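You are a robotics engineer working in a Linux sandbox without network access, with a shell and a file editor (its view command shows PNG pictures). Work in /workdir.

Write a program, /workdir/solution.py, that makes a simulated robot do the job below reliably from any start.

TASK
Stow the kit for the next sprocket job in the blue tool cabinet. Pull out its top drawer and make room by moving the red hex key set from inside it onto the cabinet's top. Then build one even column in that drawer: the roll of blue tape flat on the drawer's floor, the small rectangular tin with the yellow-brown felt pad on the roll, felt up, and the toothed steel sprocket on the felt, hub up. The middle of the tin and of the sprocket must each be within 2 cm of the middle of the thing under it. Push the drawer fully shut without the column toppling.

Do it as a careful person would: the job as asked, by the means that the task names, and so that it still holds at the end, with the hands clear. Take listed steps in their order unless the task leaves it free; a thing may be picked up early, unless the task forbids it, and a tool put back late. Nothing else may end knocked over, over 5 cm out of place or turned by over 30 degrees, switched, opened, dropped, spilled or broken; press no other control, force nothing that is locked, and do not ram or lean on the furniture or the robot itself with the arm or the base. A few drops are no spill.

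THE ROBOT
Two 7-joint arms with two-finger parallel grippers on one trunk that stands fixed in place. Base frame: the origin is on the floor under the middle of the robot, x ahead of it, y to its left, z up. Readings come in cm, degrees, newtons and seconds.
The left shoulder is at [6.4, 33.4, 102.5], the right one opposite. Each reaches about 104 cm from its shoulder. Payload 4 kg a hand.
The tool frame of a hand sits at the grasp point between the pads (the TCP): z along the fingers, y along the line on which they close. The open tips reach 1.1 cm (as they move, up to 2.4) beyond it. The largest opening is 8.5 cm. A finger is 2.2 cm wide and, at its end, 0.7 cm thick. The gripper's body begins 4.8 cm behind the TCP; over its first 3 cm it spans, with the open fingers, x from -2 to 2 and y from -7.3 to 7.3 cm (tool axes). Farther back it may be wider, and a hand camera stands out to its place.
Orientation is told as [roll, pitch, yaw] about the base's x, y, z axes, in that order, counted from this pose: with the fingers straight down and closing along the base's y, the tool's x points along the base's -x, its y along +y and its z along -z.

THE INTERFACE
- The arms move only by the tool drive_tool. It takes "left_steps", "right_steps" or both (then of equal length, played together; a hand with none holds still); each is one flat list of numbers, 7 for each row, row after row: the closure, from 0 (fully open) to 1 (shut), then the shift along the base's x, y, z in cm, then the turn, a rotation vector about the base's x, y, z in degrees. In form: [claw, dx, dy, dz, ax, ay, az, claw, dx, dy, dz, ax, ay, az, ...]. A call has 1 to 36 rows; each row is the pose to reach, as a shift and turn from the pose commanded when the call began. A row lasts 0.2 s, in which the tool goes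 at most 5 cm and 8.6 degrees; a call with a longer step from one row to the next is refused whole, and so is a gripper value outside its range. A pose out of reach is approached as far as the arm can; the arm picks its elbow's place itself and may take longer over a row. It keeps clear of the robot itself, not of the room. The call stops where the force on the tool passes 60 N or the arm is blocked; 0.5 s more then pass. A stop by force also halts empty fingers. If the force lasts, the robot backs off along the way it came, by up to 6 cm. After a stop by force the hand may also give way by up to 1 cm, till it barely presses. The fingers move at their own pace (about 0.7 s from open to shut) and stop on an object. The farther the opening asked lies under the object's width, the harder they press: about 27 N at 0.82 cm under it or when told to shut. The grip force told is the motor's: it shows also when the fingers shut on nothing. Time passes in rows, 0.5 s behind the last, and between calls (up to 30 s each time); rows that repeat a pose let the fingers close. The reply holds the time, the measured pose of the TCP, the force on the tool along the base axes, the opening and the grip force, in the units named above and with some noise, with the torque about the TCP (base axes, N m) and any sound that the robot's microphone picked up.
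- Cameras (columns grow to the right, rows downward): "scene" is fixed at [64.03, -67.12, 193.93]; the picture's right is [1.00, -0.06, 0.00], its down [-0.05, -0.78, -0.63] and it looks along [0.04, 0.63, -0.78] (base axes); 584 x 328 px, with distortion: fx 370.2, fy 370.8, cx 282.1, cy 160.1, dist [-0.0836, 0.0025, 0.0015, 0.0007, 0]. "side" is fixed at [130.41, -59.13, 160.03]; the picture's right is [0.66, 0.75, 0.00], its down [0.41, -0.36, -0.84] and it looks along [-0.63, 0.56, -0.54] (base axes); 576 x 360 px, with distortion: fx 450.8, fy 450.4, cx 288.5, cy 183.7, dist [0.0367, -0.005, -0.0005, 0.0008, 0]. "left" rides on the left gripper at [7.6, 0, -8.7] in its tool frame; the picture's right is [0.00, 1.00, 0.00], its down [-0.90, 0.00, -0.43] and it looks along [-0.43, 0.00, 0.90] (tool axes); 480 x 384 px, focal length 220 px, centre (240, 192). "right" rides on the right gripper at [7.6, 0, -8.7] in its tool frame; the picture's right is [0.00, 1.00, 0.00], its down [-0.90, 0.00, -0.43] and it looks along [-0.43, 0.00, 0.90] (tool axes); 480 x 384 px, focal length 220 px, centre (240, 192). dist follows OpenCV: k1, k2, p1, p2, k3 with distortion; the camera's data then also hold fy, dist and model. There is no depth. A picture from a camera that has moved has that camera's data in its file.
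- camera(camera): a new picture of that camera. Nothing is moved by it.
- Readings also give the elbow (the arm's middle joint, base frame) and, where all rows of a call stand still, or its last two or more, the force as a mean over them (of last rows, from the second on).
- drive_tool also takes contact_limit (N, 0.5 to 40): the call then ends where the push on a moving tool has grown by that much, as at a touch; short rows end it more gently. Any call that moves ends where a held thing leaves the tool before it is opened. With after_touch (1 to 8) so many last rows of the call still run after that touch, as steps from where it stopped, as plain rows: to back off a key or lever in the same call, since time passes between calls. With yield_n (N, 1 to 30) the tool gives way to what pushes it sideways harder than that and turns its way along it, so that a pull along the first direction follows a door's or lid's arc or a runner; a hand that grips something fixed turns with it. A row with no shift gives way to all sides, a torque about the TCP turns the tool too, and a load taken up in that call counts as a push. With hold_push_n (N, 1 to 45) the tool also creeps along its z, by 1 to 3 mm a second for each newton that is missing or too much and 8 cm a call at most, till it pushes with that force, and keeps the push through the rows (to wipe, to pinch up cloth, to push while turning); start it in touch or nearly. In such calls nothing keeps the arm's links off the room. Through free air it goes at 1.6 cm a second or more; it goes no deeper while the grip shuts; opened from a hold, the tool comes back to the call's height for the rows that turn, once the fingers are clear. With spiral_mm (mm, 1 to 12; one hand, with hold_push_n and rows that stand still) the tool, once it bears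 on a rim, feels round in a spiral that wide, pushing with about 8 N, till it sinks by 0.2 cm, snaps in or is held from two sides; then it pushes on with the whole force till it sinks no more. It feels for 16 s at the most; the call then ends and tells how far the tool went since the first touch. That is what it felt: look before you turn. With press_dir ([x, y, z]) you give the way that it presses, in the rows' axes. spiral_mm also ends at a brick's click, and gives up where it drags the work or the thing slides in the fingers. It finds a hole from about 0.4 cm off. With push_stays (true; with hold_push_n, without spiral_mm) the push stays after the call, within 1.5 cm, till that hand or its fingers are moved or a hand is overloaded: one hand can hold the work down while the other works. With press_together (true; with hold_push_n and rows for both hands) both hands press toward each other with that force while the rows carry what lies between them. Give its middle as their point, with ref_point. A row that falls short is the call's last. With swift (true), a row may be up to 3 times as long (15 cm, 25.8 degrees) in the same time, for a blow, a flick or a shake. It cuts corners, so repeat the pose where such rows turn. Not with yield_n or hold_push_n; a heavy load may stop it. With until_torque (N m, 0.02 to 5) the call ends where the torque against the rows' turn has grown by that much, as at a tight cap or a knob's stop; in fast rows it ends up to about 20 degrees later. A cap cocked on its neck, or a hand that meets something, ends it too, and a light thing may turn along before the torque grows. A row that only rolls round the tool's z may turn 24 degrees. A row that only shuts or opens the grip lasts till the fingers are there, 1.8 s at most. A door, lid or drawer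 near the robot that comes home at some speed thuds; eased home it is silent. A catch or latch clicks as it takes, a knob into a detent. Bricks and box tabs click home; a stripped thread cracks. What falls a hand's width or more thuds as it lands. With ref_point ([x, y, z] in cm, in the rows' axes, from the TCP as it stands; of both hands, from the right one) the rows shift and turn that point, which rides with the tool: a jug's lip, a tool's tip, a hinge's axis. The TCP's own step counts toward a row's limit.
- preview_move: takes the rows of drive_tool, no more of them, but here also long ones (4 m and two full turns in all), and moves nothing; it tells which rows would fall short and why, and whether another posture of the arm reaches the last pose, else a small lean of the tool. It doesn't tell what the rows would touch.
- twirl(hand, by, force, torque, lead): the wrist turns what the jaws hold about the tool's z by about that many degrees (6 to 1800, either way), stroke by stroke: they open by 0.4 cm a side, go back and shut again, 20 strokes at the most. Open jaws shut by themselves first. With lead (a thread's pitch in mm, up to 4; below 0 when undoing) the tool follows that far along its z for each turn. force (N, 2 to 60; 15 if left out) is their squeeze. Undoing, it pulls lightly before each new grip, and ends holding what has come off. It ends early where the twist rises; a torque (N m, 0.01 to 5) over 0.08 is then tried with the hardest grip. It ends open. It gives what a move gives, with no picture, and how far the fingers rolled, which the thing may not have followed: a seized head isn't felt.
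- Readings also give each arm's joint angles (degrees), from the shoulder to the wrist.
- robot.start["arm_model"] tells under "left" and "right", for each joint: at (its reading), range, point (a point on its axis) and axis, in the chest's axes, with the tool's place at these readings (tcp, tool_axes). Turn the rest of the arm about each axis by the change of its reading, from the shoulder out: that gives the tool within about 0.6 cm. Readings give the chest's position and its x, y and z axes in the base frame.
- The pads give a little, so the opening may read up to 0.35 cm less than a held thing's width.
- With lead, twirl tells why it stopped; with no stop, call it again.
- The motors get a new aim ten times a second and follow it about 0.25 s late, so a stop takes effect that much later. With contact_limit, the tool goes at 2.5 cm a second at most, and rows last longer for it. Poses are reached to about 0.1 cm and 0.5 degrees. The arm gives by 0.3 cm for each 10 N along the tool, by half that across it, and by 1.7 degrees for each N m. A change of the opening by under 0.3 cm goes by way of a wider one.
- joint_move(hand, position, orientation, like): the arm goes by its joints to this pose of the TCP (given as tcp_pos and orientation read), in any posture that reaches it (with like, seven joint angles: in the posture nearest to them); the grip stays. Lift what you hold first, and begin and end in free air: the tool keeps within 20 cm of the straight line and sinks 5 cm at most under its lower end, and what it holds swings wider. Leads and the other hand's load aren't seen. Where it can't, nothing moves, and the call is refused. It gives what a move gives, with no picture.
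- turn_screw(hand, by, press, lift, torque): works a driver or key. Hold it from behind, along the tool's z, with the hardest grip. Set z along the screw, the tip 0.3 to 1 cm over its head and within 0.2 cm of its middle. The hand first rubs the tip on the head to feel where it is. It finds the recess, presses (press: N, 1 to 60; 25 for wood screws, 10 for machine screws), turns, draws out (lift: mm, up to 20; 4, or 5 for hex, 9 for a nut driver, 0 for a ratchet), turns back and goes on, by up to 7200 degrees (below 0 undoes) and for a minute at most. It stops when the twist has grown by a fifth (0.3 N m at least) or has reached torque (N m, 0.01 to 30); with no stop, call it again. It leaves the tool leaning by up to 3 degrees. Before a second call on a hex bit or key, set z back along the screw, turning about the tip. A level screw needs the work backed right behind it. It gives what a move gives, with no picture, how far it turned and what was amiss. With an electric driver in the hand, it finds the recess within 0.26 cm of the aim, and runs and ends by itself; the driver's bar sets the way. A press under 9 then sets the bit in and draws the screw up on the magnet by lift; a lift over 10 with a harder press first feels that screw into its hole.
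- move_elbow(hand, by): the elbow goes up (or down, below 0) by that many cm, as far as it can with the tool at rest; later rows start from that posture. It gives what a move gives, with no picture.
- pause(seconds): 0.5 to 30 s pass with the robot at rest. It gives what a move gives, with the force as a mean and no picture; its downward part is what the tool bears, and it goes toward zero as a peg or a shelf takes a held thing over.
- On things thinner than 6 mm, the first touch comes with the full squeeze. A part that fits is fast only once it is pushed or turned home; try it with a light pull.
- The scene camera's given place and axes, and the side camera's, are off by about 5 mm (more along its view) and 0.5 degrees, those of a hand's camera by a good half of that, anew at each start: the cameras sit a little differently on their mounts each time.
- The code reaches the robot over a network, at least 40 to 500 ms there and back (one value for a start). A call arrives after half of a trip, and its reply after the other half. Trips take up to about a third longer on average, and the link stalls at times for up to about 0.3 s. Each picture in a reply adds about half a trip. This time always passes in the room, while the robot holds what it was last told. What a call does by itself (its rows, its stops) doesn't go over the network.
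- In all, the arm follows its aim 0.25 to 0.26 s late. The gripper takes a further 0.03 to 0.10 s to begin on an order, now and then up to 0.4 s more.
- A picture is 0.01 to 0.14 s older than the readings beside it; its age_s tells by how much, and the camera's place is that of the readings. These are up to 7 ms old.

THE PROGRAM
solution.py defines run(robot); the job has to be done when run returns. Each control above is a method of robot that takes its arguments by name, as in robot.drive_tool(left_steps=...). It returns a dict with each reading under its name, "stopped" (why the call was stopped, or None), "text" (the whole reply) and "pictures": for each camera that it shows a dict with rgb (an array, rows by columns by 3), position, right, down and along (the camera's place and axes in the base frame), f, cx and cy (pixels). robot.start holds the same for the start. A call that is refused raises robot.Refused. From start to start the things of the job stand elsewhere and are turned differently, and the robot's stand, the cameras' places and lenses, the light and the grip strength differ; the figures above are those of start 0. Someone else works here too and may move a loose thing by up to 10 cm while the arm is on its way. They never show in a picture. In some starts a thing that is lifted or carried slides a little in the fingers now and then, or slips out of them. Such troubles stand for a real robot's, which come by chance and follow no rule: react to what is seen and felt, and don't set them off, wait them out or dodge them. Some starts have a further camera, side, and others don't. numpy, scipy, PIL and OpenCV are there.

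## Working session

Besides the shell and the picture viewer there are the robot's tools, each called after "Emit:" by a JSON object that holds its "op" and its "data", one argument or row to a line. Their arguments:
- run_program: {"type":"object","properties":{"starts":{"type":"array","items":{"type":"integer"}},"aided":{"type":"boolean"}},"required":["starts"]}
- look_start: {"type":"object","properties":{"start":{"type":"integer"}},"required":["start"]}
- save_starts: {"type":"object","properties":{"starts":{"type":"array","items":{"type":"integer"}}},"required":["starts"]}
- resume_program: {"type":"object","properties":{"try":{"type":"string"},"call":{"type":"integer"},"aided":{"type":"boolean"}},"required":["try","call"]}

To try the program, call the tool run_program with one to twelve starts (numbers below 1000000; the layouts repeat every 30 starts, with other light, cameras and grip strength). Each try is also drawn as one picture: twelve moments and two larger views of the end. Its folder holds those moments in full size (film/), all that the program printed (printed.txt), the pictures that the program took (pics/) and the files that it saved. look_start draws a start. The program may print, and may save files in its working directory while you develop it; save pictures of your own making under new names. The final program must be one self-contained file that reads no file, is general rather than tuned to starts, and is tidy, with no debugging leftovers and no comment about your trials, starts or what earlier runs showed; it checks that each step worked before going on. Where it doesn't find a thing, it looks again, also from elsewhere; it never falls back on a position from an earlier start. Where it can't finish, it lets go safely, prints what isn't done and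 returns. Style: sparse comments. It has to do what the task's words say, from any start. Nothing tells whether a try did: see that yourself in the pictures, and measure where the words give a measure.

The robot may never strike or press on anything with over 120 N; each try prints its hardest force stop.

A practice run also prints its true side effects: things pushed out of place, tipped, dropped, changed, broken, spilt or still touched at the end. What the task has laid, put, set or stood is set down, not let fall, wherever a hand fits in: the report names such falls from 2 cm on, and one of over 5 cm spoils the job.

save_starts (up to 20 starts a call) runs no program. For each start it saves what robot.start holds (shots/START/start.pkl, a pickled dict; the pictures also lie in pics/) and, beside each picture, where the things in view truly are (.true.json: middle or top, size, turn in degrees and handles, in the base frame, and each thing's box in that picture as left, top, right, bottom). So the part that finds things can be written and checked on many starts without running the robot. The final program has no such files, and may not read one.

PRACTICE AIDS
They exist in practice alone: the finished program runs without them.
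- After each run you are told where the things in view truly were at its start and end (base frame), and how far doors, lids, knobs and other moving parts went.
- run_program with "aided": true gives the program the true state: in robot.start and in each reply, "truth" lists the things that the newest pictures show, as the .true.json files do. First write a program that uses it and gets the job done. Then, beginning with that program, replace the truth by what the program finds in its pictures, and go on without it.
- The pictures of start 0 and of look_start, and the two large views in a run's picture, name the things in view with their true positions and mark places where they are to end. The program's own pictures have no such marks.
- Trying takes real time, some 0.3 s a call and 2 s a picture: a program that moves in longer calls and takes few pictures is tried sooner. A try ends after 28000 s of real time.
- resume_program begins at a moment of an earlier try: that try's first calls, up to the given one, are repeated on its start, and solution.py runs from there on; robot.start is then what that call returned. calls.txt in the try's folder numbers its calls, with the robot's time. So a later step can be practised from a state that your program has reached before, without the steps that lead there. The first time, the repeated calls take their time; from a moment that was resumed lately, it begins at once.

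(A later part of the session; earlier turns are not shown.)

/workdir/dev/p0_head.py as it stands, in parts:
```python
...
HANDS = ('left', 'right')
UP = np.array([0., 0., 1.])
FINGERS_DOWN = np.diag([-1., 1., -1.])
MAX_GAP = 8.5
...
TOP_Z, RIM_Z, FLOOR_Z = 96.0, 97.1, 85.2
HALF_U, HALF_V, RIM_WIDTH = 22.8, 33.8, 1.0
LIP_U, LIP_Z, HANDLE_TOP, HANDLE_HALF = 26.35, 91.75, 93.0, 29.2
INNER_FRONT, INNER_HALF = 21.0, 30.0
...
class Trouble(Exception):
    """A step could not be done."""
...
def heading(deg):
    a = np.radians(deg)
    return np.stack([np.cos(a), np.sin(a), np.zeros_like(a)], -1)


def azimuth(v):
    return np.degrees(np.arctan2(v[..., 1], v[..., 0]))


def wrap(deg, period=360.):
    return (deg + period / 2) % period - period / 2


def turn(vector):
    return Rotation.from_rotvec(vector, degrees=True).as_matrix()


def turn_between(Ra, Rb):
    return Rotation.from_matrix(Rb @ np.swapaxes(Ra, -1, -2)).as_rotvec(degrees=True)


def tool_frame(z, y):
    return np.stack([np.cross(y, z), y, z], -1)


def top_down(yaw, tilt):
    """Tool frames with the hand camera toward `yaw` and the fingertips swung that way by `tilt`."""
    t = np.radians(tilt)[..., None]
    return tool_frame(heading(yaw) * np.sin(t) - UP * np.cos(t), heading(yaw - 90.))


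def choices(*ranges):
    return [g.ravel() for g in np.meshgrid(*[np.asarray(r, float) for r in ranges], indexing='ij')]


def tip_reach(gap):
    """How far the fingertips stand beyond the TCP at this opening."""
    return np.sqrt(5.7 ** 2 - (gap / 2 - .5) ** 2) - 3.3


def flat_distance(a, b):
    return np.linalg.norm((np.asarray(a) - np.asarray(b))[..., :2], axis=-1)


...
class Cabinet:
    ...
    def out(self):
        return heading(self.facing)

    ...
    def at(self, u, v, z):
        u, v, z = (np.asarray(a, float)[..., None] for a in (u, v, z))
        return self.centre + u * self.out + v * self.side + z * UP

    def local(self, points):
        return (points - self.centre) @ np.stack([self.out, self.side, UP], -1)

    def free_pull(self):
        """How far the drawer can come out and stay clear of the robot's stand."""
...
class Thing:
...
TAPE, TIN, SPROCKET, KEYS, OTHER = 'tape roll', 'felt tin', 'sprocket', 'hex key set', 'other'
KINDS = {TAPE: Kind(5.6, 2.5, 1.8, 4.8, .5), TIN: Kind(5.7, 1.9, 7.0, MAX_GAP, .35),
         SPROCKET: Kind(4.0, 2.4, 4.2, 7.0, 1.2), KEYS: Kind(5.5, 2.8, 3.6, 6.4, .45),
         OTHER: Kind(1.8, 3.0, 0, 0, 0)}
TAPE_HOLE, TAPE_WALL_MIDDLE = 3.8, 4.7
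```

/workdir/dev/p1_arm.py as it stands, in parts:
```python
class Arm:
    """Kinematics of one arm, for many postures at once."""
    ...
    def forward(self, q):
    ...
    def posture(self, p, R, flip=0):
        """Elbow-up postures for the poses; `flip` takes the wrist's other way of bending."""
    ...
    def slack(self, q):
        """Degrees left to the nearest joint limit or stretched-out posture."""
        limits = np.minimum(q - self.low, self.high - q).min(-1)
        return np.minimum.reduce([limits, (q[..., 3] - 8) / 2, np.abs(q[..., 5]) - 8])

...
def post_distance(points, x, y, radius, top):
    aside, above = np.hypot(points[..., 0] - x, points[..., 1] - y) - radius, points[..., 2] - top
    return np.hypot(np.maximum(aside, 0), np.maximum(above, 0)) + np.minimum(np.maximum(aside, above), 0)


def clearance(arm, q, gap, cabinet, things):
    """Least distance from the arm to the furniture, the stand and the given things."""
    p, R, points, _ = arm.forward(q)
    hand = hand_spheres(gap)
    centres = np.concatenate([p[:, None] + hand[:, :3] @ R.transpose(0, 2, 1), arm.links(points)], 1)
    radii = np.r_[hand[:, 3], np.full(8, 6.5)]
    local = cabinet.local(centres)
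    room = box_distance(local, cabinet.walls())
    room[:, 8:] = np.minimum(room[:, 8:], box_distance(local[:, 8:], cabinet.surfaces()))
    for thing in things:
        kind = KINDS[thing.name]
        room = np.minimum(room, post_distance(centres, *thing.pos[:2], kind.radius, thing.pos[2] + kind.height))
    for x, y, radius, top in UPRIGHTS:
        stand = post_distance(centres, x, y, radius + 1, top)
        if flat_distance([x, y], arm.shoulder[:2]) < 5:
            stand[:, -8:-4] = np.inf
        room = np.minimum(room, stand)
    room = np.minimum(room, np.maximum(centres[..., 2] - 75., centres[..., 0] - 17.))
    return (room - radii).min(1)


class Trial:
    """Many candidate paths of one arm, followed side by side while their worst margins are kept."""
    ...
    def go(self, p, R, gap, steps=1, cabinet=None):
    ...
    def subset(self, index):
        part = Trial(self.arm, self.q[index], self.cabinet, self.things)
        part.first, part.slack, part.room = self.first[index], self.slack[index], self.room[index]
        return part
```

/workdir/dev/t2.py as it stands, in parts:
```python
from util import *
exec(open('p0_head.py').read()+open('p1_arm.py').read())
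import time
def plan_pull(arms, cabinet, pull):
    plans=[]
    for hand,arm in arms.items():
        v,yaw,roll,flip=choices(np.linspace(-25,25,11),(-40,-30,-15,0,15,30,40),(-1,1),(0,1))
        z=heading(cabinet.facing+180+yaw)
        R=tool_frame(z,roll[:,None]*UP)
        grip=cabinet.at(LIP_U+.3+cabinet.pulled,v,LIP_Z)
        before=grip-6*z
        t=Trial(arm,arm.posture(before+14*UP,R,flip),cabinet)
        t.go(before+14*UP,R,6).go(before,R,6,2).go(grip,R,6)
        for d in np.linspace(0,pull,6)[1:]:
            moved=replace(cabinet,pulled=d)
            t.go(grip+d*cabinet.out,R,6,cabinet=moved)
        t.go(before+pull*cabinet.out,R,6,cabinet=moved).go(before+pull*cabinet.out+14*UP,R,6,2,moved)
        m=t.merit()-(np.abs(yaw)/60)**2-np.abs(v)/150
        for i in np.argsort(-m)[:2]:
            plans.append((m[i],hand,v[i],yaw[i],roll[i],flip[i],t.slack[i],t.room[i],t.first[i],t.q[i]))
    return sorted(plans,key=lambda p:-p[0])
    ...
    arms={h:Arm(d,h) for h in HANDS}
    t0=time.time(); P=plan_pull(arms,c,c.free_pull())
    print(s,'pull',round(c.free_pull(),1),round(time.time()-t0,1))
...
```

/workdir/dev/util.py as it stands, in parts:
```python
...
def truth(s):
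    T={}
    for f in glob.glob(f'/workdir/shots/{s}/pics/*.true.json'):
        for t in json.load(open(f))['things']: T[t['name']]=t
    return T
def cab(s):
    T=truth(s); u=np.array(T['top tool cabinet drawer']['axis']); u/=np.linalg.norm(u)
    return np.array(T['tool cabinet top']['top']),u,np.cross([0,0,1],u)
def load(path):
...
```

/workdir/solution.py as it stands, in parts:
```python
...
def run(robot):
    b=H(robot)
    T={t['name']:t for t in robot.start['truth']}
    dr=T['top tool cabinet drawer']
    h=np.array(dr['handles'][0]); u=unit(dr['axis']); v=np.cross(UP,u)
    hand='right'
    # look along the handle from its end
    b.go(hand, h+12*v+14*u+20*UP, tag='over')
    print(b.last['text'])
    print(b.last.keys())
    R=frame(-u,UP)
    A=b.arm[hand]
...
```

```bash
cd /workdir/dev && sed -i 's/P=plan_pull(arms,c,c.free_pull())/P=plan_pull(arms,c,9.)/; s/np.linspace(0,pull,6)/np.linspace(0,pull,3)/; s/before=grip-6\*z/before=grip-5*z/' t2.py && python3 t2.py
```

```text
0 pull 33.0 0.3
    1.7 right [15.    0.    1.    1.   19.24  2.03] [-12.  40.   0. 118.  59. -78.  71.] [-19.  38.   7. 126.  69. -88.  73.]
    1.7 right [15.    0.   -1.    1.   19.22  2.03] [ -12.   40.    0.  118.   59.  -78. -109.] [ -19.   38.    7.  126.   69.  -88. -107.]
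1 pull 33.0 0.2
    1.54 left [-25.   -15.    -1.     1.    18.85   1.92] [-10.  40.   0. 118.  71. -82.  69.] [-17.  37.   7. 126.  81. -92.  73.]
    1.54 left [-25.   -15.     1.     1.    18.81   1.92] [  -9.   40.    0.  118.   71.  -82. -111.] [ -17.   37.    7.  126.   81.  -92. -107.]
2 pull 33.0 0.3
    1.6 left [-20.   -15.    -1.     0.    23.02   1.92] [  -4.   42.    0.  112. -114.   79. -114.] [ -11.   39.    5.  122. -105.   88. -110.]
    1.6 left [-20.   -15.     1.     0.    23.02   1.92] [  -4.   42.    0.  112. -114.   79.   66.] [ -11.   39.    5.  122. -105.   88.   70.]
4 pull 31.9 0.2
    1.46 left [-25.   -15.    -1.     1.    15.86   1.92] [-16.  38.   0. 123.  77. -86.  71.] [-24.  37.   8. 129.  89. -95.  76.]
    1.46 left [-25.   -15.     1.     1.    15.86   1.92] [ -16.   38.    0.  123.   77.  -86. -109.] [ -24.   37.    8.  129.   89.  -95. -104.]
6 pull 33.0 0.3
    1.6 right [20.   15.    1.    0.   23.04  1.92] [  -4.   42.    0.  112. -114.   79. -114.] [ -11.   39.    5.  122. -105.   88. -110.]
    1.6 right [20.   15.   -1.    0.   23.04  1.92] [  -4.   42.    0.  112. -114.   79.   66.] [ -11.   39.    5.  122. -105.   88.   70.]
7 pull 33.0 0.2
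    1.58 left [-20.   -15.     1.     1.    18.99   1.92] [ -10.   40.    0.  117.   71.  -82. -111.] [ -17.   37.    7.  126.   81.  -92. -107.]
    1.58 left [-20.   -15.    -1.     1.    18.99   1.92] [-10.  40.   0. 117.  71. -82.  69.] [-17.  37.   7. 126.  81. -92.  73.]
8 pull 33.0 0.3
    1.57 left [-25.   -15.    -1.     0.    23.17   1.92] [  -4.   42.    0.  111. -114.   79. -114.] [ -11.   39.    5.  122. -105.   88. -110.]
    1.57 left [-25.   -15.     1.     0.    23.17   1.92] [  -4.   42.    0.  111. -114.   79.   66.] [ -11.   39.    5.  122. -105.   88.   70.]
9 pull 33.0 0.3
    1.82 right [ 0.    0.   -1.    1.   24.23  2.03] [ 75.  43.   0. 107. -77. -83. -61.] [ 83.  43.  -5. 110. -86. -92. -62.]
    1.82 right [ 0.    0.    1.    1.   24.23  2.03] [ 75.  43.   0. 107. -77. -83. 119.] [ 83.  43.  -5. 110. -86. -92. 118.]
14 pull 33.0 0.3
    1.55 right [ 0.   15.   -1.    1.   13.11  1.92] [  78.   38.    0.  125. -107.  -95.  -73.] [  85.   41.   -4.  114. -115. -104.  -69.]
    1.55 right [ 0.   15.    1.    1.   13.11  1.92] [  78.   38.    0.  125. -107.  -95.  107.] [  85.   41.   -4.  114. -115. -104.  111.]
29 pull 30.4 0.2
    1.33 right [-5.   40.    1.    1.   27.96  1.95] [ 76.  41.   0. 114. -39. -70. 105.] [ 85.  41.  -6. 116. -50. -77. 111.]
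    1.33 right [-5.   40.    1.    0.   28.03  1.95] [ 76.  41.   0. 114. 141.  70. -74.] [ 85.  41.  -6. 116. 130.  77. -69.]
```

```bash
cd /workdir/dev && python3 - <<'E'
s=open('p1_arm.py').read()
s=s.replace("""        stand = post_distance(centres, x, y, radius + 1, top)
        if flat_distance([x, y], arm.shoulder[:2]) < 5:
            stand[:, -8:-4] = np.inf
        room = np.minimum(room, stand)
""","""        stand = post_distance(centres, x, y, radius + 1, top)
        if flat_distance([x, y], arm.shoulder[:2]) < 5:
            stand[:, -8:-4] = np.inf
        room = np.minimum(room, stand)
    room = np.minimum(room, post_distance(centres, arm.shoulder[0], -arm.shoulder[1], 10., 152.))
""")
open('p1_arm.py','w').write(s)
E
cat > p3_body.py <<'E'

class Body:
    """The robot's controls, with the newest readings."""

    def __init__(self, robot):
        self.robot, self.state = robot, robot.start
        self.arms = {hand: Arm(robot.start, hand) for hand in HANDS}
        self.closure = {hand: float(np.clip(1 - self.gap(hand) / MAX_GAP, 0, 1)) for hand in HANDS}

    def pose(self, hand):
        R = Rotation.from_euler('xyz', self.state[f'{hand}_orientation'], degrees=True).as_matrix()
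        return np.array(self.state[f'{hand}_tcp_pos']), R @ FINGERS_DOWN

    def joints(self, hand):
        return np.array(self.state[f'{hand}_joint angles'])

    def gap(self, hand):
        return self.state[f'{hand}_grip_width']

    def force(self, hand):
        return np.array(self.state[f'{hand}_contact_force'])

    def drive(self, hand, rows, **options):
        steps = [float(x) for row in rows for x in (self.closure[hand], *row)]
        self.state = self.robot.drive_tool(**{f'{hand}_steps': steps}, **options)
        LOG(self, hand, 'drive')
        return self.state['stopped']

    def move(self, hand, p, R=None, speed=16., eased=True, **options):
        """Straight move, in as many calls as it takes. Tells why it stopped, if it did."""
        while True:
            p0, R0 = self.pose(hand)
            whole = np.r_[p - p0, np.zeros(3) if R is None else turn_between(R0, R)]
            rows = max(np.linalg.norm(whole[:3]) / (.2 * speed), np.linalg.norm(whole[3:]) / 8.)
            rows = max(1, int(np.ceil(rows * (np.pi / 2 if eased else 1))))
            calls = int(np.ceil(rows / 34))
            shares = np.linspace(0, 1, int(np.ceil(rows / calls)) + 1)[1:]
            if eased:
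                shares = (1 - np.cos(np.pi * shares)) / 2
            stopped = self.drive(hand, np.r_[shares, 1.][:, None] * whole / calls, **options)
            if stopped or calls == 1:
                return stopped

    def reach(self, hand, p, R=None, **options):
        """A move through free air, which has to arrive."""
        stopped = self.move(hand, p, R, **options)
        if flat_distance(self.pose(hand)[0], p) > 1 or abs(self.pose(hand)[0][2] - p[2]) > 1:
            raise Trouble(f'the {hand} hand did not arrive ({stopped or "out of reach"})')

    def feel(self, hand, p, limit, speed=1.5):
        """Creep toward p; true if something was touched on the way."""
        return bool(self.move(hand, p, speed=speed, eased=False, contact_limit=limit))

    def open(self, hand, gap):
        self.closure[hand] = 1 - gap / MAX_GAP
        if abs(self.gap(hand) - gap) > .2:
            self.drive(hand, np.zeros((2, 6)))

    def shut(self, hand):
        self.closure[hand] = 1.
        self.drive(hand, np.zeros((4, 6)))
        return self.gap(hand)

    def swing(self, hand, q, depth=0):
        """Joint move to the posture q, in halves if the robot will not take it whole."""
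        p, R, _, _ = self.arms[hand].forward(q)
        angles = Rotation.from_matrix(R[0] @ FINGERS_DOWN).as_euler('xyz', degrees=True)
        try:
            self.state = self.robot.joint_move(hand=hand, position=p[0].tolist(), orientation=angles.tolist(),
                                               like=q.tolist())
            LOG(self, hand, 'swing')
        except self.robot.Refused as refusal:
            print('REFUSED', refusal)
            if depth == 2:
                raise Trouble(f'the {hand} arm cannot change its posture ({refusal})')
            self.swing(hand, (self.joints(hand) + q) / 2, depth + 1)
            self.swing(hand, q, depth + 1)
        if self.state['stopped']:
            raise Trouble(f'the {hand} arm was stopped ({self.state["stopped"]})')

    def picture(self, camera):
        try:
            reply = self.robot.camera(camera=camera)
        except self.robot.Refused:
            return None
        self.truth = reply.get('truth')
        return reply['pictures'][camera]

E
cat > p4_plan.py <<'E'

SAFE_Z = 108.        # a hand changes posture no lower than this
CARRY_Z = 100.3      # underside of a carried thing
HOVER = 11.5
FIRST_PULL, HANDLE_GAP, FRONT_GAP = 9., 6., 8.
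FRONT_MIDDLE, FRONT_WIDTH, FRONT_Z = (INNER_FRONT + LIP_U) / 2, LIP_U - INNER_FRONT, 92.6


@dataclass
class Plan:
    hand: str
    posture: np.ndarray
    p: np.ndarray
    R: np.ndarray
    merit: float
    spin: float = 0.
    target: np.ndarray = None


def best_plan(plans, what):
    plans = [plan for plan in plans if np.isfinite(plan.merit)]
    if not plans:
        raise Trouble(f'no arm can {what}')
    return max(plans, key=lambda plan: plan.merit)


def hover_over(p, R):
    return p + HOVER * (UP - .6 * R[..., 2] * [1, 1, 0])


def lifted(p, z):
    p = np.array(p, float)
    p[..., 2] = np.maximum(p[..., 2], z)
    return p


def plan_handle(arms, cabinet):
    """A level pinch on the handle's lip, for the first stretch of the pull."""
    v, yaw, roll, flip = choices(np.linspace(-25, 25, 11), (-40, -30, -15, 0, 15, 30, 40), (-1, 1), (0, 1))
    z = heading(cabinet.facing + 180 + yaw)
    R = tool_frame(z, roll[:, None] * UP)
    p = cabinet.at(cabinet.pulled + LIP_U + .3, v, LIP_Z)
    pulled = replace(cabinet, pulled=FIRST_PULL)
    end = p + (FIRST_PULL - cabinet.pulled) * cabinet.out
    plans = []
    for hand, arm in arms.items():
        start = lifted(p - 5 * z, SAFE_Z)
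        trial = Trial(arm, arm.posture(start, R, flip), cabinet).go(start, R, MAX_GAP)
        trial.go(p - 5 * z, R, HANDLE_GAP, 2).go(p, R, HANDLE_GAP).go(end, R, HANDLE_GAP, 1, pulled)
        trial.go(end - 5 * z, R, HANDLE_GAP, 1, pulled).go(lifted(end - 5 * z, SAFE_Z), R, HANDLE_GAP, 2, pulled)
        merit = trial.merit() - (yaw / 60) ** 2 - np.abs(v) / 150 - np.abs(trial.first[:, 4:7:2]).sum(1) / 3000
        i = np.argmax(merit)
        plans.append(Plan(hand, trial.first[i], p[i], R[i], merit[i]))
    return best_plan(plans, 'reach the handle')


def plan_slide(arms, cabinet, things, to, push):
    """Fingers down at the drawer's front: clamped on it to pull, or side-on against the lip to push."""
    v, about, tilt = choices(np.linspace(-24, 24, 13), (0, 180) if push else (-90, 90), (0, 15, 30))
    R = top_down(cabinet.facing + about, tilt)
    gap = 2. if push else FRONT_GAP
    p = cabinet.at(cabinet.pulled + (LIP_U + 1.1 if push else FRONT_MIDDLE), v, FRONT_Z)
    lead = 2.5 * cabinet.out * push
    plans = []
    for hand, arm in arms.items():
        start = lifted(p + lead, SAFE_Z)
        trial = Trial(arm, arm.posture(start, R), cabinet, things).go(start, R, gap).go(p + lead, R, gap, 2)
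        for d in np.linspace(cabinet.pulled, to, 5)[1:]:
            moved = replace(cabinet, pulled=d)
            end = p + (d - cabinet.pulled) * cabinet.out
            trial.go(end, R, gap, 1, moved)
        trial.go(lifted(end + lead, SAFE_Z), R, gap, 2, moved)
        merit = trial.merit() - tilt / 40 - np.abs(v) / 100
        i = np.argmax(merit)
        plans.append(Plan(hand, trial.first[i], p[i], R[i], merit[i]))
    return best_plan(plans, 'reach the front of the drawer')


def grasps(thing, tilts):
    """TCP poses that take the thing, and how awkward each is."""
    kind = KINDS[thing.name]
    round_about = np.arange(0, 360, 15)
    if thing.name == TAPE:
        yaw, tilt, side = choices(round_about, tilts, (-1, 1))
        shift, awkward = TAPE_WALL_MIDDLE * side[:, None] * heading(yaw - 90), 0
    elif thing.name == SPROCKET:
        yaw, tilt = choices(round_about, tilts)
        shift, awkward = 0, 0
    else:
        yaw, tilt, along = choices((thing.yaw, thing.yaw + 180), tilts, (-1.5, 0, 1.5))
        shift, awkward = along[:, None] * heading(yaw), np.abs(along) / 5
    R, t = top_down(yaw, tilt), np.radians(tilt)[:, None]
    pad = thing.pos + shift + (kind.tips + np.cos(t) + 1.1 * np.abs(np.sin(t))) * UP
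    return pad - (tip_reach(kind.grip) - 1) * R[..., 2], R, awkward + np.abs(tilt) / 50


def plan_transfer(arms, cabinet, thing, others, targets, tilts):
    """The best way to take the thing and set it down, level, at one of the targets."""
    gap = KINDS[thing.name].gap
    p, R, awkward = grasps(thing, tilts)
    plans = []
    for hand, arm in arms.items():
        hover = hover_over(p, R)
        trial = Trial(arm, arm.posture(lifted(hover, SAFE_Z), R), cabinet, others)
        trial.go(lifted(hover, SAFE_Z), R, MAX_GAP).go(hover, R, MAX_GAP).go(p + 4 * UP, R, gap).go(p, R, gap)
        trial.go(p + (CARRY_Z - thing.pos[2]) * UP, R, gap)
        merit = trial.merit() - awkward
        short = [i for i in np.argsort(-merit)[:14] if np.isfinite(merit[i])]
        if not short:
            continue
        grasp, goal, spin = choices(short, range(len(targets)), np.arange(-160, 161, 20))
        grasp, goal = grasp.astype(int), targets[goal.astype(int)]
        spun = turn(spin[:, None] * UP)
        p_down, R_down = goal + (spun @ (p[grasp] - thing.pos)[..., None])[..., 0], spun @ R[grasp]
        trial = trial.subset(grasp).go(p_down + (CARRY_Z - goal[:, 2:]) * UP, R_down, gap, 4)
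        trial.go(p_down, R_down, gap, 2).go(lifted(hover_over(p_down, R_down), SAFE_Z), R_down, MAX_GAP, 2)
        merit = trial.merit() - awkward[grasp] - np.abs(spin) / 500 - flat_distance(goal, thing.pos) / 300
        i = np.argmax(merit)
        plans.append(Plan(hand, trial.first[i], p[grasp[i]], R[grasp[i]], merit[i], spin[i], goal[i]))
        DBG.append((hand, trial.slack[i], trial.room[i]))
    return best_plan(plans, f'carry the {thing.name}')


def parked(arm, cabinet):
    """A posture with the hand up and out to the side."""
    outward = np.sign(arm.shoulder[1])
    swing, radius = choices((85, 70, 100, 55), (30, 25))
    p = lifted(arm.shoulder + radius[:, None] * heading(outward * swing), 119.)
    R = top_down(outward * swing, np.full(len(p), 10.))
    trial = Trial(arm, arm.posture(p, R), cabinet).go(p, R, MAX_GAP)
    return trial.first[np.argmax(trial.merit() - np.arange(len(p)) / 50)]


def column_spot(arms, cabinet):
    """A place on the open drawer's floor, clear of its walls and handy for both arms."""
    spots = cabinet.at((HALF_U + INNER_FRONT + cabinet.pulled) / 2 + 1, np.linspace(-14, 14, 15), FLOOR_Z)
    strain = sum((flat_distance(spots, arm.shoulder) - 45) ** 2 for arm in arms.values())
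    return spots[np.argmin(strain)]


def free_spots(arms, cabinet, thing, others, count=6):
    """Places on the cabinet's top in easy reach, with room all round."""
    u, v = choices(np.arange(-12, 12.1, 2), np.arange(-23, 23.1, 2))
    spots = cabinet.at(u, v, TOP_Z)
    room = np.full(len(spots), 10.)
    for other in others:
        room = np.minimum(room, flat_distance(spots, other.pos) - KINDS[other.name].radius - KINDS[thing.name].radius)
    span = np.min([flat_distance(spots, arm.shoulder) for arm in arms.values()], 0)
    merit = np.where(room > 2, room - np.maximum(span - 50, 0) / 2 - flat_distance(spots, thing.pos) / 30, -np.inf)
    found = []
    while len(found) < count and np.isfinite(merit.max()):
        found.append(spots[np.argmax(merit)])
        merit[flat_distance(spots, found[-1]) < 5] = -np.inf
    if not found:
        raise Trouble('no room is left on the top of the cabinet')
    return np.array(found)

E
cat > t3.py <<'E'
from util import *
DBG=[]
exec(open('p0_head.py').read()+open('p1_arm.py').read()+open('p4_plan.py').read())
import time
NAMES={'masking tape':TAPE,'oiled felt pad':TIN,'timing sprocket':SPROCKET,'hex key set':KEYS,'socket':OTHER}
def things(s): return [Thing(NAMES[n],np.r_[t['centre'][:2],t['foot_top_z'][0]],t['yaw']) for n,t in truth(s).items() if n in NAMES]
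def tl(R): return round(np.degrees(np.arccos(-R[2,2]))*np.sign(R[2,0]+1e-9))
if __name__=='__main__':
  for s in range(30):
    d=start(s); C,u,v=cab(s); C[2]=0
    c=Cabinet(C,float(azimuth(u)))
    arms={h:Arm(d,h) for h in HANDS}; T=things(s)
    t0=time.time(); out=[]
    def tr(f):
        try:
            p=f(); out.append(f'{p.hand[0]} m{p.merit:5.2f} t{tl(p.R):3d}'); return p
        except Trouble: out.append('   NONE      ')
    tr(lambda:plan_handle(arms,c))
    c.pulled=9; tr(lambda:plan_slide(arms,c,T,c.free_pull(),False))
    c.pulled=c.free_pull(); tr(lambda:plan_slide(arms,c,T,0,True))
    spot=column_spot(arms,c)
    for n,h in ((TAPE,0),(TIN,2.5),(SPROCKET,4.4)):
        th=[t for t in T if t.name==n][0]; T=[t for t in T if t is not th]
        tr(lambda:plan_transfer(arms,c,th,T,np.array([spot+h*UP]),(-15,0,15,25,35,45)))
    print(f'{s:2d}',' | '.join(out),round(time.time()-t0,1))
E
python3 t3.py
```

```text
 0 r m 1.66 t 90 | r m 1.45 t  0 | r m 1.97 t  0 | l m 1.39 t 15 | l m 1.13 t 35 | l m 1.69 t  0 1.2
 1 l m 1.49 t 90 | r m 1.46 t  0 | r m 1.96 t  0 | r m 1.88 t  0 | r m 1.56 t 15 | r m 1.91 t  0 1.5
 2 l m 1.56 t 90 | r m 1.46 t  0 | r m 2.00 t  0 | r m 1.88 t  0 | r m 1.78 t  0 | r m 1.43 t-15 1.6
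 3 l m 1.49 t 90 | r m 1.46 t  0 | r m 1.96 t  0 | r m 1.90 t  0 | r m 1.25 t 15 | r m 1.90 t  0 1.3
 4 l m 1.41 t 90 | r m 1.46 t  0 | r m 1.92 t  0 | r m 1.85 t  0 | r m 1.88 t  0 | r m 1.55 t 15 1.4
 5 l m 1.49 t 90 | r m 1.46 t  0 | r m 2.00 t  0 | r m 1.91 t  0 | r m 1.87 t  0 | r m 1.19 t 25 1.3
 6 r m 1.56 t 90 | l m 1.46 t  0 | l m 2.00 t  0 | l m 1.11 t 35 | l m 1.88 t  0 | l m 1.91 t  0 1.5
 7 l m 1.53 t 90 | r m 1.46 t  0 | r m 2.00 t  0 | r m 1.87 t  0 | l m 1.31 t 25 | r m 1.00 t 35 1.3
 8 l m 1.53 t 90 | r m 1.46 t  0 | r m 2.00 t  0 | r m 1.85 t  0 | r m 1.37 t 25 | r m 1.26 t 25 1.2
 9 r m 1.78 t 90 | l m 1.45 t  0 | l m 1.96 t  0 | r m 0.65 t 45 | r m 1.48 t 15 | l m 1.36 t 25 1.0
10 l m 1.53 t 90 | r m 1.46 t  0 | r m 2.00 t  0 | r m 1.86 t  0 | r m 1.37 t 25 | l m 1.31 t 25 1.3
11 l m 1.41 t 90 | r m 1.46 t  0 | r m 1.92 t  0 | r m 1.87 t  0 | r m 1.82 t  0 | r m 1.60 t 15 1.2
12 l m 1.49 t 90 | r m 1.46 t  0 | r m 2.00 t  0 | r m 1.86 t  0 | r m 1.47 t  0 | r m 1.10 t 35 1.0
13 l m 1.41 t 90 | r m 1.46 t  0 | r m 1.92 t  0 | r m 1.85 t  0 | r m 0.75 t 35 | r m 1.56 t 15 1.4
14 r m 1.45 t 90 | r m 1.46 t  0 | r m 2.00 t  0 | r m 1.82 t  0 | r m 1.67 t  0 | r m 1.59 t 15 1.3
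15 l m 1.53 t 90 | r m 1.46 t  0 | r m 2.00 t  0 | r m 1.87 t  0 | r m 1.84 t  0 | l m 1.32 t 25 1.7
16 r m 1.46 t 90 | r m 1.46 t  0 | r m 2.00 t  0 | r m 1.83 t  0 | r m 1.86 t  0 | r m 1.81 t  0 1.4
17 l m 1.49 t 90 | r m 1.46 t  0 | r m 1.92 t  0 | r m 1.87 t  0 | r m 1.91 t  0 | r m 1.36 t 25 1.6
18 l m 1.49 t 90 | r m 1.46 t  0 | r m 1.96 t  0 | r m 1.64 t  0 | r m 1.23 t 25 | r m 1.88 t  0 1.3
19 l m 1.41 t 90 | r m 1.46 t  0 | r m 1.92 t  0 | r m 1.86 t  0 | r m 1.88 t  0 | r m 1.40 t 15 1.5
20 l m 1.53 t 90 | r m 1.46 t  0 | r m 2.00 t  0 | r m 1.85 t  0 | l m 0.44 t 45 | r m 1.15 t 35 1.3
21 l m 1.49 t 90 | r m 1.46 t  0 | r m 2.00 t  0 | r m 1.76 t  0 | r m 1.15 t 35 | r m 1.51 t-15 1.4
22 l m 1.49 t 90 | r m 1.46 t  0 | r m 2.00 t  0 | r m 1.86 t  0 | r m 1.89 t  0 | r m 1.33 t 25 1.6
23 l m 1.41 t 90 | r m 1.46 t  0 | r m 1.92 t  0 | r m 1.87 t  0 | r m 1.49 t  0 | r m 1.50 t 15 1.5
24 l m 1.49 t 90 | r m 1.46 t  0 | r m 2.00 t  0 | r m 1.86 t  0 | r m 1.83 t  0 | r m 1.13 t 35 1.4
25 l m 1.49 t 90 | r m 1.46 t  0 | r m 1.96 t  0 | r m 1.91 t  0 | r m 1.05 t 35 | l m 1.49 t 15 1.5
26 l m 1.41 t 90 | r m 1.46 t  0 | r m 1.82 t  0 | r m 1.83 t  0 | r m 1.91 t  0 | r m 1.92 t  0 1.4
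27 l m 1.49 t 90 | r m 1.46 t  0 | r m 1.96 t  0 | r m 1.83 t  0 | r m 1.87 t  0 | r m 1.09 t 35 1.1
28 l m 1.56 t 90 | r m 1.46 t  0 | r m 2.00 t  0 | r m 1.92 t  0 | r m 0.93 t 35 | r m 1.18 t 35 1.3
29 r m 1.27 t 90 | r m 1.34 t  0 | r m 1.85 t  0 | l m 1.88 t  0 | l m 1.18 t 25 | l m 1.54 t 15 0.9
```

```bash
cd /workdir/dev && cat > dbg.py <<'E'

import pickle
DBG=[]
SHOTS=[]
def LOG(b, h, tag):
    L=b.state
    extra=[l for l in L['text'].split('\n') if not l.startswith(('left_','right_','chest','time'))  and 'joints allow' not in l]
    print(f"  {tag} {h[0]} t{L['time']} p{L[h+'_tcp_pos']} o{L[h+'_orientation']} F{L[h+'_contact_force']} w{L[h+'_grip_width']} g{L[h+'_grasp_force']} q{[round(x) for x in L[h+'_joint angles']]}", ('STOP '+L['stopped']) if L['stopped'] else '', *[e for e in extra if not L['stopped'] or L['stopped'][:30] not in e])
NAMES={'masking tape':TAPE,'oiled felt pad':TIN,'timing sprocket':SPROCKET,'hex key set':KEYS,'socket':OTHER}
def true_things(truth):
    return {NAMES[t['name']]:Thing(NAMES[t['name']],np.r_[t['centre'][:2],t['foot_top_z'][0]],t['yaw'],t['tilt']) for t in truth or [] if t['name'] in NAMES}
def SHOT(body, cam, pic, tag, **more):
    rec=dict(cam=cam,pic=dict(pic),tag=tag,truth=body.truth,state={k:v for k,v in body.state.items() if k not in('pictures','text','truth','arm_model')},**more)
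    rec['pic']['rgb']=cv2.imencode('.png',pic['rgb'])[1]
    SHOTS.append(rec)
    pickle.dump(SHOTS,open('shots.pkl','wb'))
E
cat > aided.py <<'E'

class Job:
    def __init__(self, robot):
        self.body = b = Body(robot)
        T={t['name']:t for t in robot.start['truth']}
        self.cabinet=Cabinet(np.r_[T['tool cabinet top']['top'][:2],0],round(float(azimuth(np.array(T['top tool cabinet drawer']['axis'])))))
        self.things=true_things(robot.start['truth'])
        self.away=set()

    def see(self, cam, tag):
        pic=self.body.picture(cam)
        SHOT(self.body,cam,pic,tag)
        new=true_things(self.body.truth)
        for n,t in new.items():
            o=self.things.get(n)
            if o is None or np.linalg.norm(o.pos-t.pos)>.15 or t.score: print('   truth',n,t.pos,'yaw',t.yaw,'tilt',t.score,'local',self.cabinet.local(t.pos).round(1))
        self.things.update(new)

    def rise(self, hand):
        p,_=self.body.pose(hand)
        if p[2]<SAFE_Z-.5: self.body.reach(hand,lifted(p,SAFE_Z))

    def park(self, hand):
        if hand not in self.away:
            self.rise(hand)
            self.body.swing(hand,parked(self.body.arms[hand],self.cabinet))
            self.away.add(hand)

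    def begin(self, plan):
        print('plan',plan.hand,round(plan.merit,2),plan.posture.round(),'spin',plan.spin,'tilt',np.degrees(np.arccos(-plan.R[2,2])).round())
        self.park(HANDS[1-HANDS.index(plan.hand)])
        self.rise(plan.hand)
        self.away.discard(plan.hand)
        self.body.swing(plan.hand,plan.posture)
        return plan.hand

    def open_drawer(self):
        b,c=self.body,self.cabinet
        plan=plan_handle(b.arms,c); h=self.begin(plan)
        back=-5*plan.R[:,2]
        b.open(h,HANDLE_GAP)
        b.reach(h,plan.p+back,plan.R)
        b.feel(h,plan.p,8,speed=2.5)
        b.shut(h)
        b.move(h,b.pose(h)[0]+FIRST_PULL*c.out,speed=6)
        c.pulled=FIRST_PULL
        b.open(h,HANDLE_GAP)
        b.reach(h,b.pose(h)[0]+back)
        self.rise(h)
        to=c.free_pull()
        plan=plan_slide(b.arms,c,list(self.things.values()),to,False); h=self.begin(plan)
        b.open(h,MAX_GAP)
        self.see(h,'front')
        b.open(h,FRONT_GAP)
        b.reach(h,plan.p+3.5*UP,plan.R)
        b.feel(h,plan.p,6,speed=2.5)
        b.shut(h)
        b.move(h,b.pose(h)[0]+(to-c.pulled)*c.out,speed=9)
        c.pulled=to
        b.open(h,MAX_GAP)
        self.rise(h)
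        self.see(h,'opened')
        self.see('scene','opened')

    def transfer(self,name,targets,support=None):
        b,c,kind=self.body,self.cabinet,KINDS[name]
        for attempt in range(4):
            thing=self.things[name]
            others=[t for n,t in self.things.items() if n!=name and n not in self.stacked]
            plan=plan_transfer(b.arms,c,thing,others,targets,(-15,0,15,25,35,45)); h=self.begin(plan)
            b.open(h,MAX_GAP)
            b.reach(h,hover_over(plan.p,plan.R),plan.R)
            self.see(h,'hover '+name)
            if flat_distance(self.things[name].pos,thing.pos)>.3: print('MOVED'); continue
            b.reach(h,plan.p+3.5*UP,plan.R)
            self.see(h,'near '+name)
            if flat_distance(self.things[name].pos,thing.pos)>.3: print('MOVED'); continue
            b.open(h,kind.gap)
            b.feel(h,plan.p,5,speed=2)
            w=b.shut(h)
            up=(CARRY_Z-thing.pos[2])*UP
            if b.move(h,plan.p+up,speed=10): self.see(h,'lost'); self.see('scene','lost'); b.open(h,MAX_GAP); continue
            self.see(h,'held '+name)
            S=turn(plan.spin*UP); p=plan.target+S@(plan.p-thing.pos); R=S@plan.R
            if b.move(h,p+(CARRY_Z-plan.target[2])*UP,R,speed=12): self.see(h,'lost'); self.see('scene','lost'); b.open(h,MAX_GAP); continue
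            self.see(h,'over '+name)
            if b.move(h,p+1.5*UP,R,speed=10): self.see(h,'lost'); self.see('scene','lost'); b.open(h,MAX_GAP); continue
            self.see(h,'low '+name)
            print('want',plan.target,p)
            b.feel(h,p-1*UP,3,speed=1)
            b.open(h,kind.gap)
            b.reach(h,b.pose(h)[0]+4*UP)
            b.closure[h]=0
            b.reach(h,hover_over(p,R))
            self.see(h,'after '+name)
            return

    def close_drawer(self):
        b,c=self.body,self.cabinet
        plan=plan_slide(b.arms,c,[self.things[KEYS]],0,True); h=self.begin(plan)
        self.see(h,'push')
        b.open(h,2.)
        b.reach(h,plan.p+2.5*c.out,plan.R)
        b.move(h,plan.p-(c.pulled-3)*c.out,speed=5)
        b.feel(h,plan.p-(c.pulled+1.5)*c.out,20,speed=1.2)
        print('lip at',c.local(b.pose(h)[0]))
        b.reach(h,b.pose(h)[0]+2.5*c.out)
        b.closure[h]=0
        self.rise(h)
        self.see(h,'shut')
        self.park(h)

    def run(self):
        b,c=self.body,self.cabinet
        self.stacked=[]
        self.open_drawer()
        if KEYS not in self.things: self.see('side','opened')
        print('HEX',c.local(self.things[KEYS].pos)-[c.pulled,0,0],wrap(self.things[KEYS].yaw-c.facing,180))
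        self.transfer(KEYS,free_spots(b.arms,c,self.things[KEYS],[t for n,t in self.things.items() if n!=KEYS]))
        spot=column_spot(b.arms,c)
        for n in (TAPE,TIN,SPROCKET):
            self.transfer(n,np.array([spot]))
            self.stacked.append(n)
            spot=self.things[n].pos+KINDS[n].height*UP
        self.close_drawer()

def run(robot):
    np.set_printoptions(precision=2,suppress=True,linewidth=170)
    Job(robot).run()
E
cat p0_head.py p1_arm.py p3_body.py p4_plan.py dbg.py aided.py > ../solution.py
```

```text
(no output)
```

Emit:
{"op": "run_program", "data": {
  "starts": [1],
  "aided": true
}}

```text
start 1: the program ran to its end; ended at 254 s after 111 calls; force stops 0; side effects: none; picture: runs/004_start1/film.png
truly, at the start (base frame, cm): top tool cabinet drawer middle [56.7, -21.3, 87.2], slid to 0.0 (shut 0.0, open 37.5); tool cabinet top top [63.6, -28.3, 96.0], turned -135.0 degrees; masking tape middle [47.5, -35.8, 97.2], turned -148.0 degrees; oiled felt pad middle [69.2, -18.5, 96.9], turned -140.0 degrees; timing sprocket middle [56.6, -15.5, 97.2], turned -15.0 degrees; socket middle [52.5, -48.2, 97.4], turned -135.0 degrees
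truly, at the end (base frame, cm): top tool cabinet drawer middle [56.7, -21.3, 87.2], slid to -0.0 (shut 0.0, open 37.5); hex key set middle [58.8, -27.5, 97.4], turned 76.0 degrees; tool cabinet top top [63.6, -28.3, 96.0], turned -135.0 degrees; masking tape middle [59.2, -23.8, 86.5], turned -149.0 degrees; oiled felt pad middle [59.4, -23.7, 88.7], turned -140.0 degrees; timing sprocket middle [59.4, -23.5, 90.8], turned -8.0 degrees
truly, parts that move: top tool cabinet drawer slides from 0 (shut) to 375 (open) mm: 0 at the start, 0 to 328.8 on the way, -0 at the end; second tool cabinet drawer slides from 0 (shut) to 375 (open) mm: 0 at the start, 0 to 0 on the way, 0 at the end; third tool cabinet drawer slides from 0 (shut) to 375 (open) mm: 0 at the start, 0 to 0 on the way, 0 at the end; fourth tool cabinet drawer slides from 0 (shut) to 375 (open) mm: 0 at the start, 0 to 0 on the way, 0 at the end
91. ]
want [36.  -0.4 89.6] [36.   -0.4  92.97]
  drive r t207.2 p[35.93, -0.33, 93.05] o[-0.1, 0.1, -120.0] F[-0.5, 0.0, -3.2] w4.65 g35.9 q[42, 25, -8, 97, 4, 58, 9] STOP stopped in row 10 (right hand): the force on the tool changed by as much as was asked; the commanded pose now lies on the row's line, as far along as the tool got
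  drive r t209.0 p[35.93, -0.33, 93.05] o[-0.1, 0.1, -120.0] F[0.8, -0.2, -0.8] w6.99 g0.2 q[42, 25, -8, 97, 4, 58, 9] 
  drive r t210.4 p[35.93, -0.31, 97.12] o[0.0, 0.3, -120.0] F[-0.1, 0.1, -0.1] w6.99 g0.0 q[41, 22, -8, 93, 3, 64, 9] 
  drive r t212.2 p[36.07, -0.39, 104.47] o[0.0, 0.3, -120.0] F[0.3, -0.3, 0.0] w8.48 g0.0 q[41, 19, -9, 84, 3, 77, 10] 
   truth sprocket [36.  -0.2 89.6] yaw -8.0 tilt 0 local [39.4 -0.4 89.6]
plan right 2.0 [  75.   28.    0.   64.   -0.   89. -120.] spin 0.0 tilt 0.0
  drive r t214.0 p[35.92, -0.45, 107.96] o[0.0, 0.3, -120.0] F[0.2, 0.0, -0.6] w8.48 g0.1 q[41, 18, -9, 79, 3, 83, 10] 
  swing r t221.5 p[19.11, 16.18, 108.0] o[-0.1, 0.2, 135.1] F[0.0, -0.3, -0.1] w8.48 g0.0 q[76, 28, 2, 64, -1, 88, -119] 
  drive r t223.8 p[19.12, 16.18, 107.99] o[-0.1, 0.2, 135.1] F[-0.1, 0.3, -0.4] w2.06 g0.1 q[76, 28, 2, 64, -1, 88, -119] 
  drive r t226.4 p[18.95, 16.27, 92.64] o[0.2, -0.2, 135.0] F[0.3, -0.1, -0.4] w2.06 g0.1 q[75, 33, 0, 84, 0, 63, -120] 
  drive r t232.6 p[30.52, 4.82, 92.63] o[0.1, -0.3, 135.1] F[-0.9, 3.4, -0.5] w2.06 g0.1 q[58, 26, 1, 96, -1, 58, -101] 
  drive r t238.7 p[41.98, -6.71, 92.56] o[0.2, -0.3, 135.1] F[-2.7, 2.3, -1.0] w2.06 g0.0 q[38, 26, 4, 97, -2, 58, -79] 
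  drive r t243.5 p[44.21, -8.81, 92.62] o[0.2, -0.2, 135.0] F[-1.4, 1.5, -0.3] w2.06 g0.0 q[35, 26, 4, 96, -2, 58, -75] STOP stopped in row 20 (right hand): the force on the tool changed by as much as was asked; the commanded pose now lies on the row's line, as far along as the tool got heard: click
lip at [27.49 -0.07 92.62]
  drive r t244.9 p[42.56, -7.13, 92.71] o[0.2, -0.2, 135.0] F[-0.3, -0.3, -0.3] w2.06 g0.0 q[38, 26, 4, 96, -2, 58, -78] 
  drive r t247.4 p[42.37, -7.04, 108.0] o[0.2, -0.2, 135.0] F[-0.1, 0.2, -0.4] w8.53 g0.1 q[38, 19, 4, 78, -2, 84, -79] 
   truth tape roll [ 59.2 -23.8  85.2] yaw -149.0 tilt 0 local [ 6.3 -0.1 85.2]
   truth felt tin [ 59.4 -23.7  87.7] yaw -140.0 tilt 0 local [ 6.2 -0.3 87.7]
   truth sprocket [ 59.4 -23.5  89.6] yaw -8.0 tilt 0 local [ 6.4 -0.4 89.6]
  swing r t254.1 p[8.59, -62.88, 119.04] o[0.1, 9.9, 95.0] F[-0.2, -0.4, 0.2] w8.53 g0.1 q[-81, -9, 3, 89, 1, 90, -1]
```

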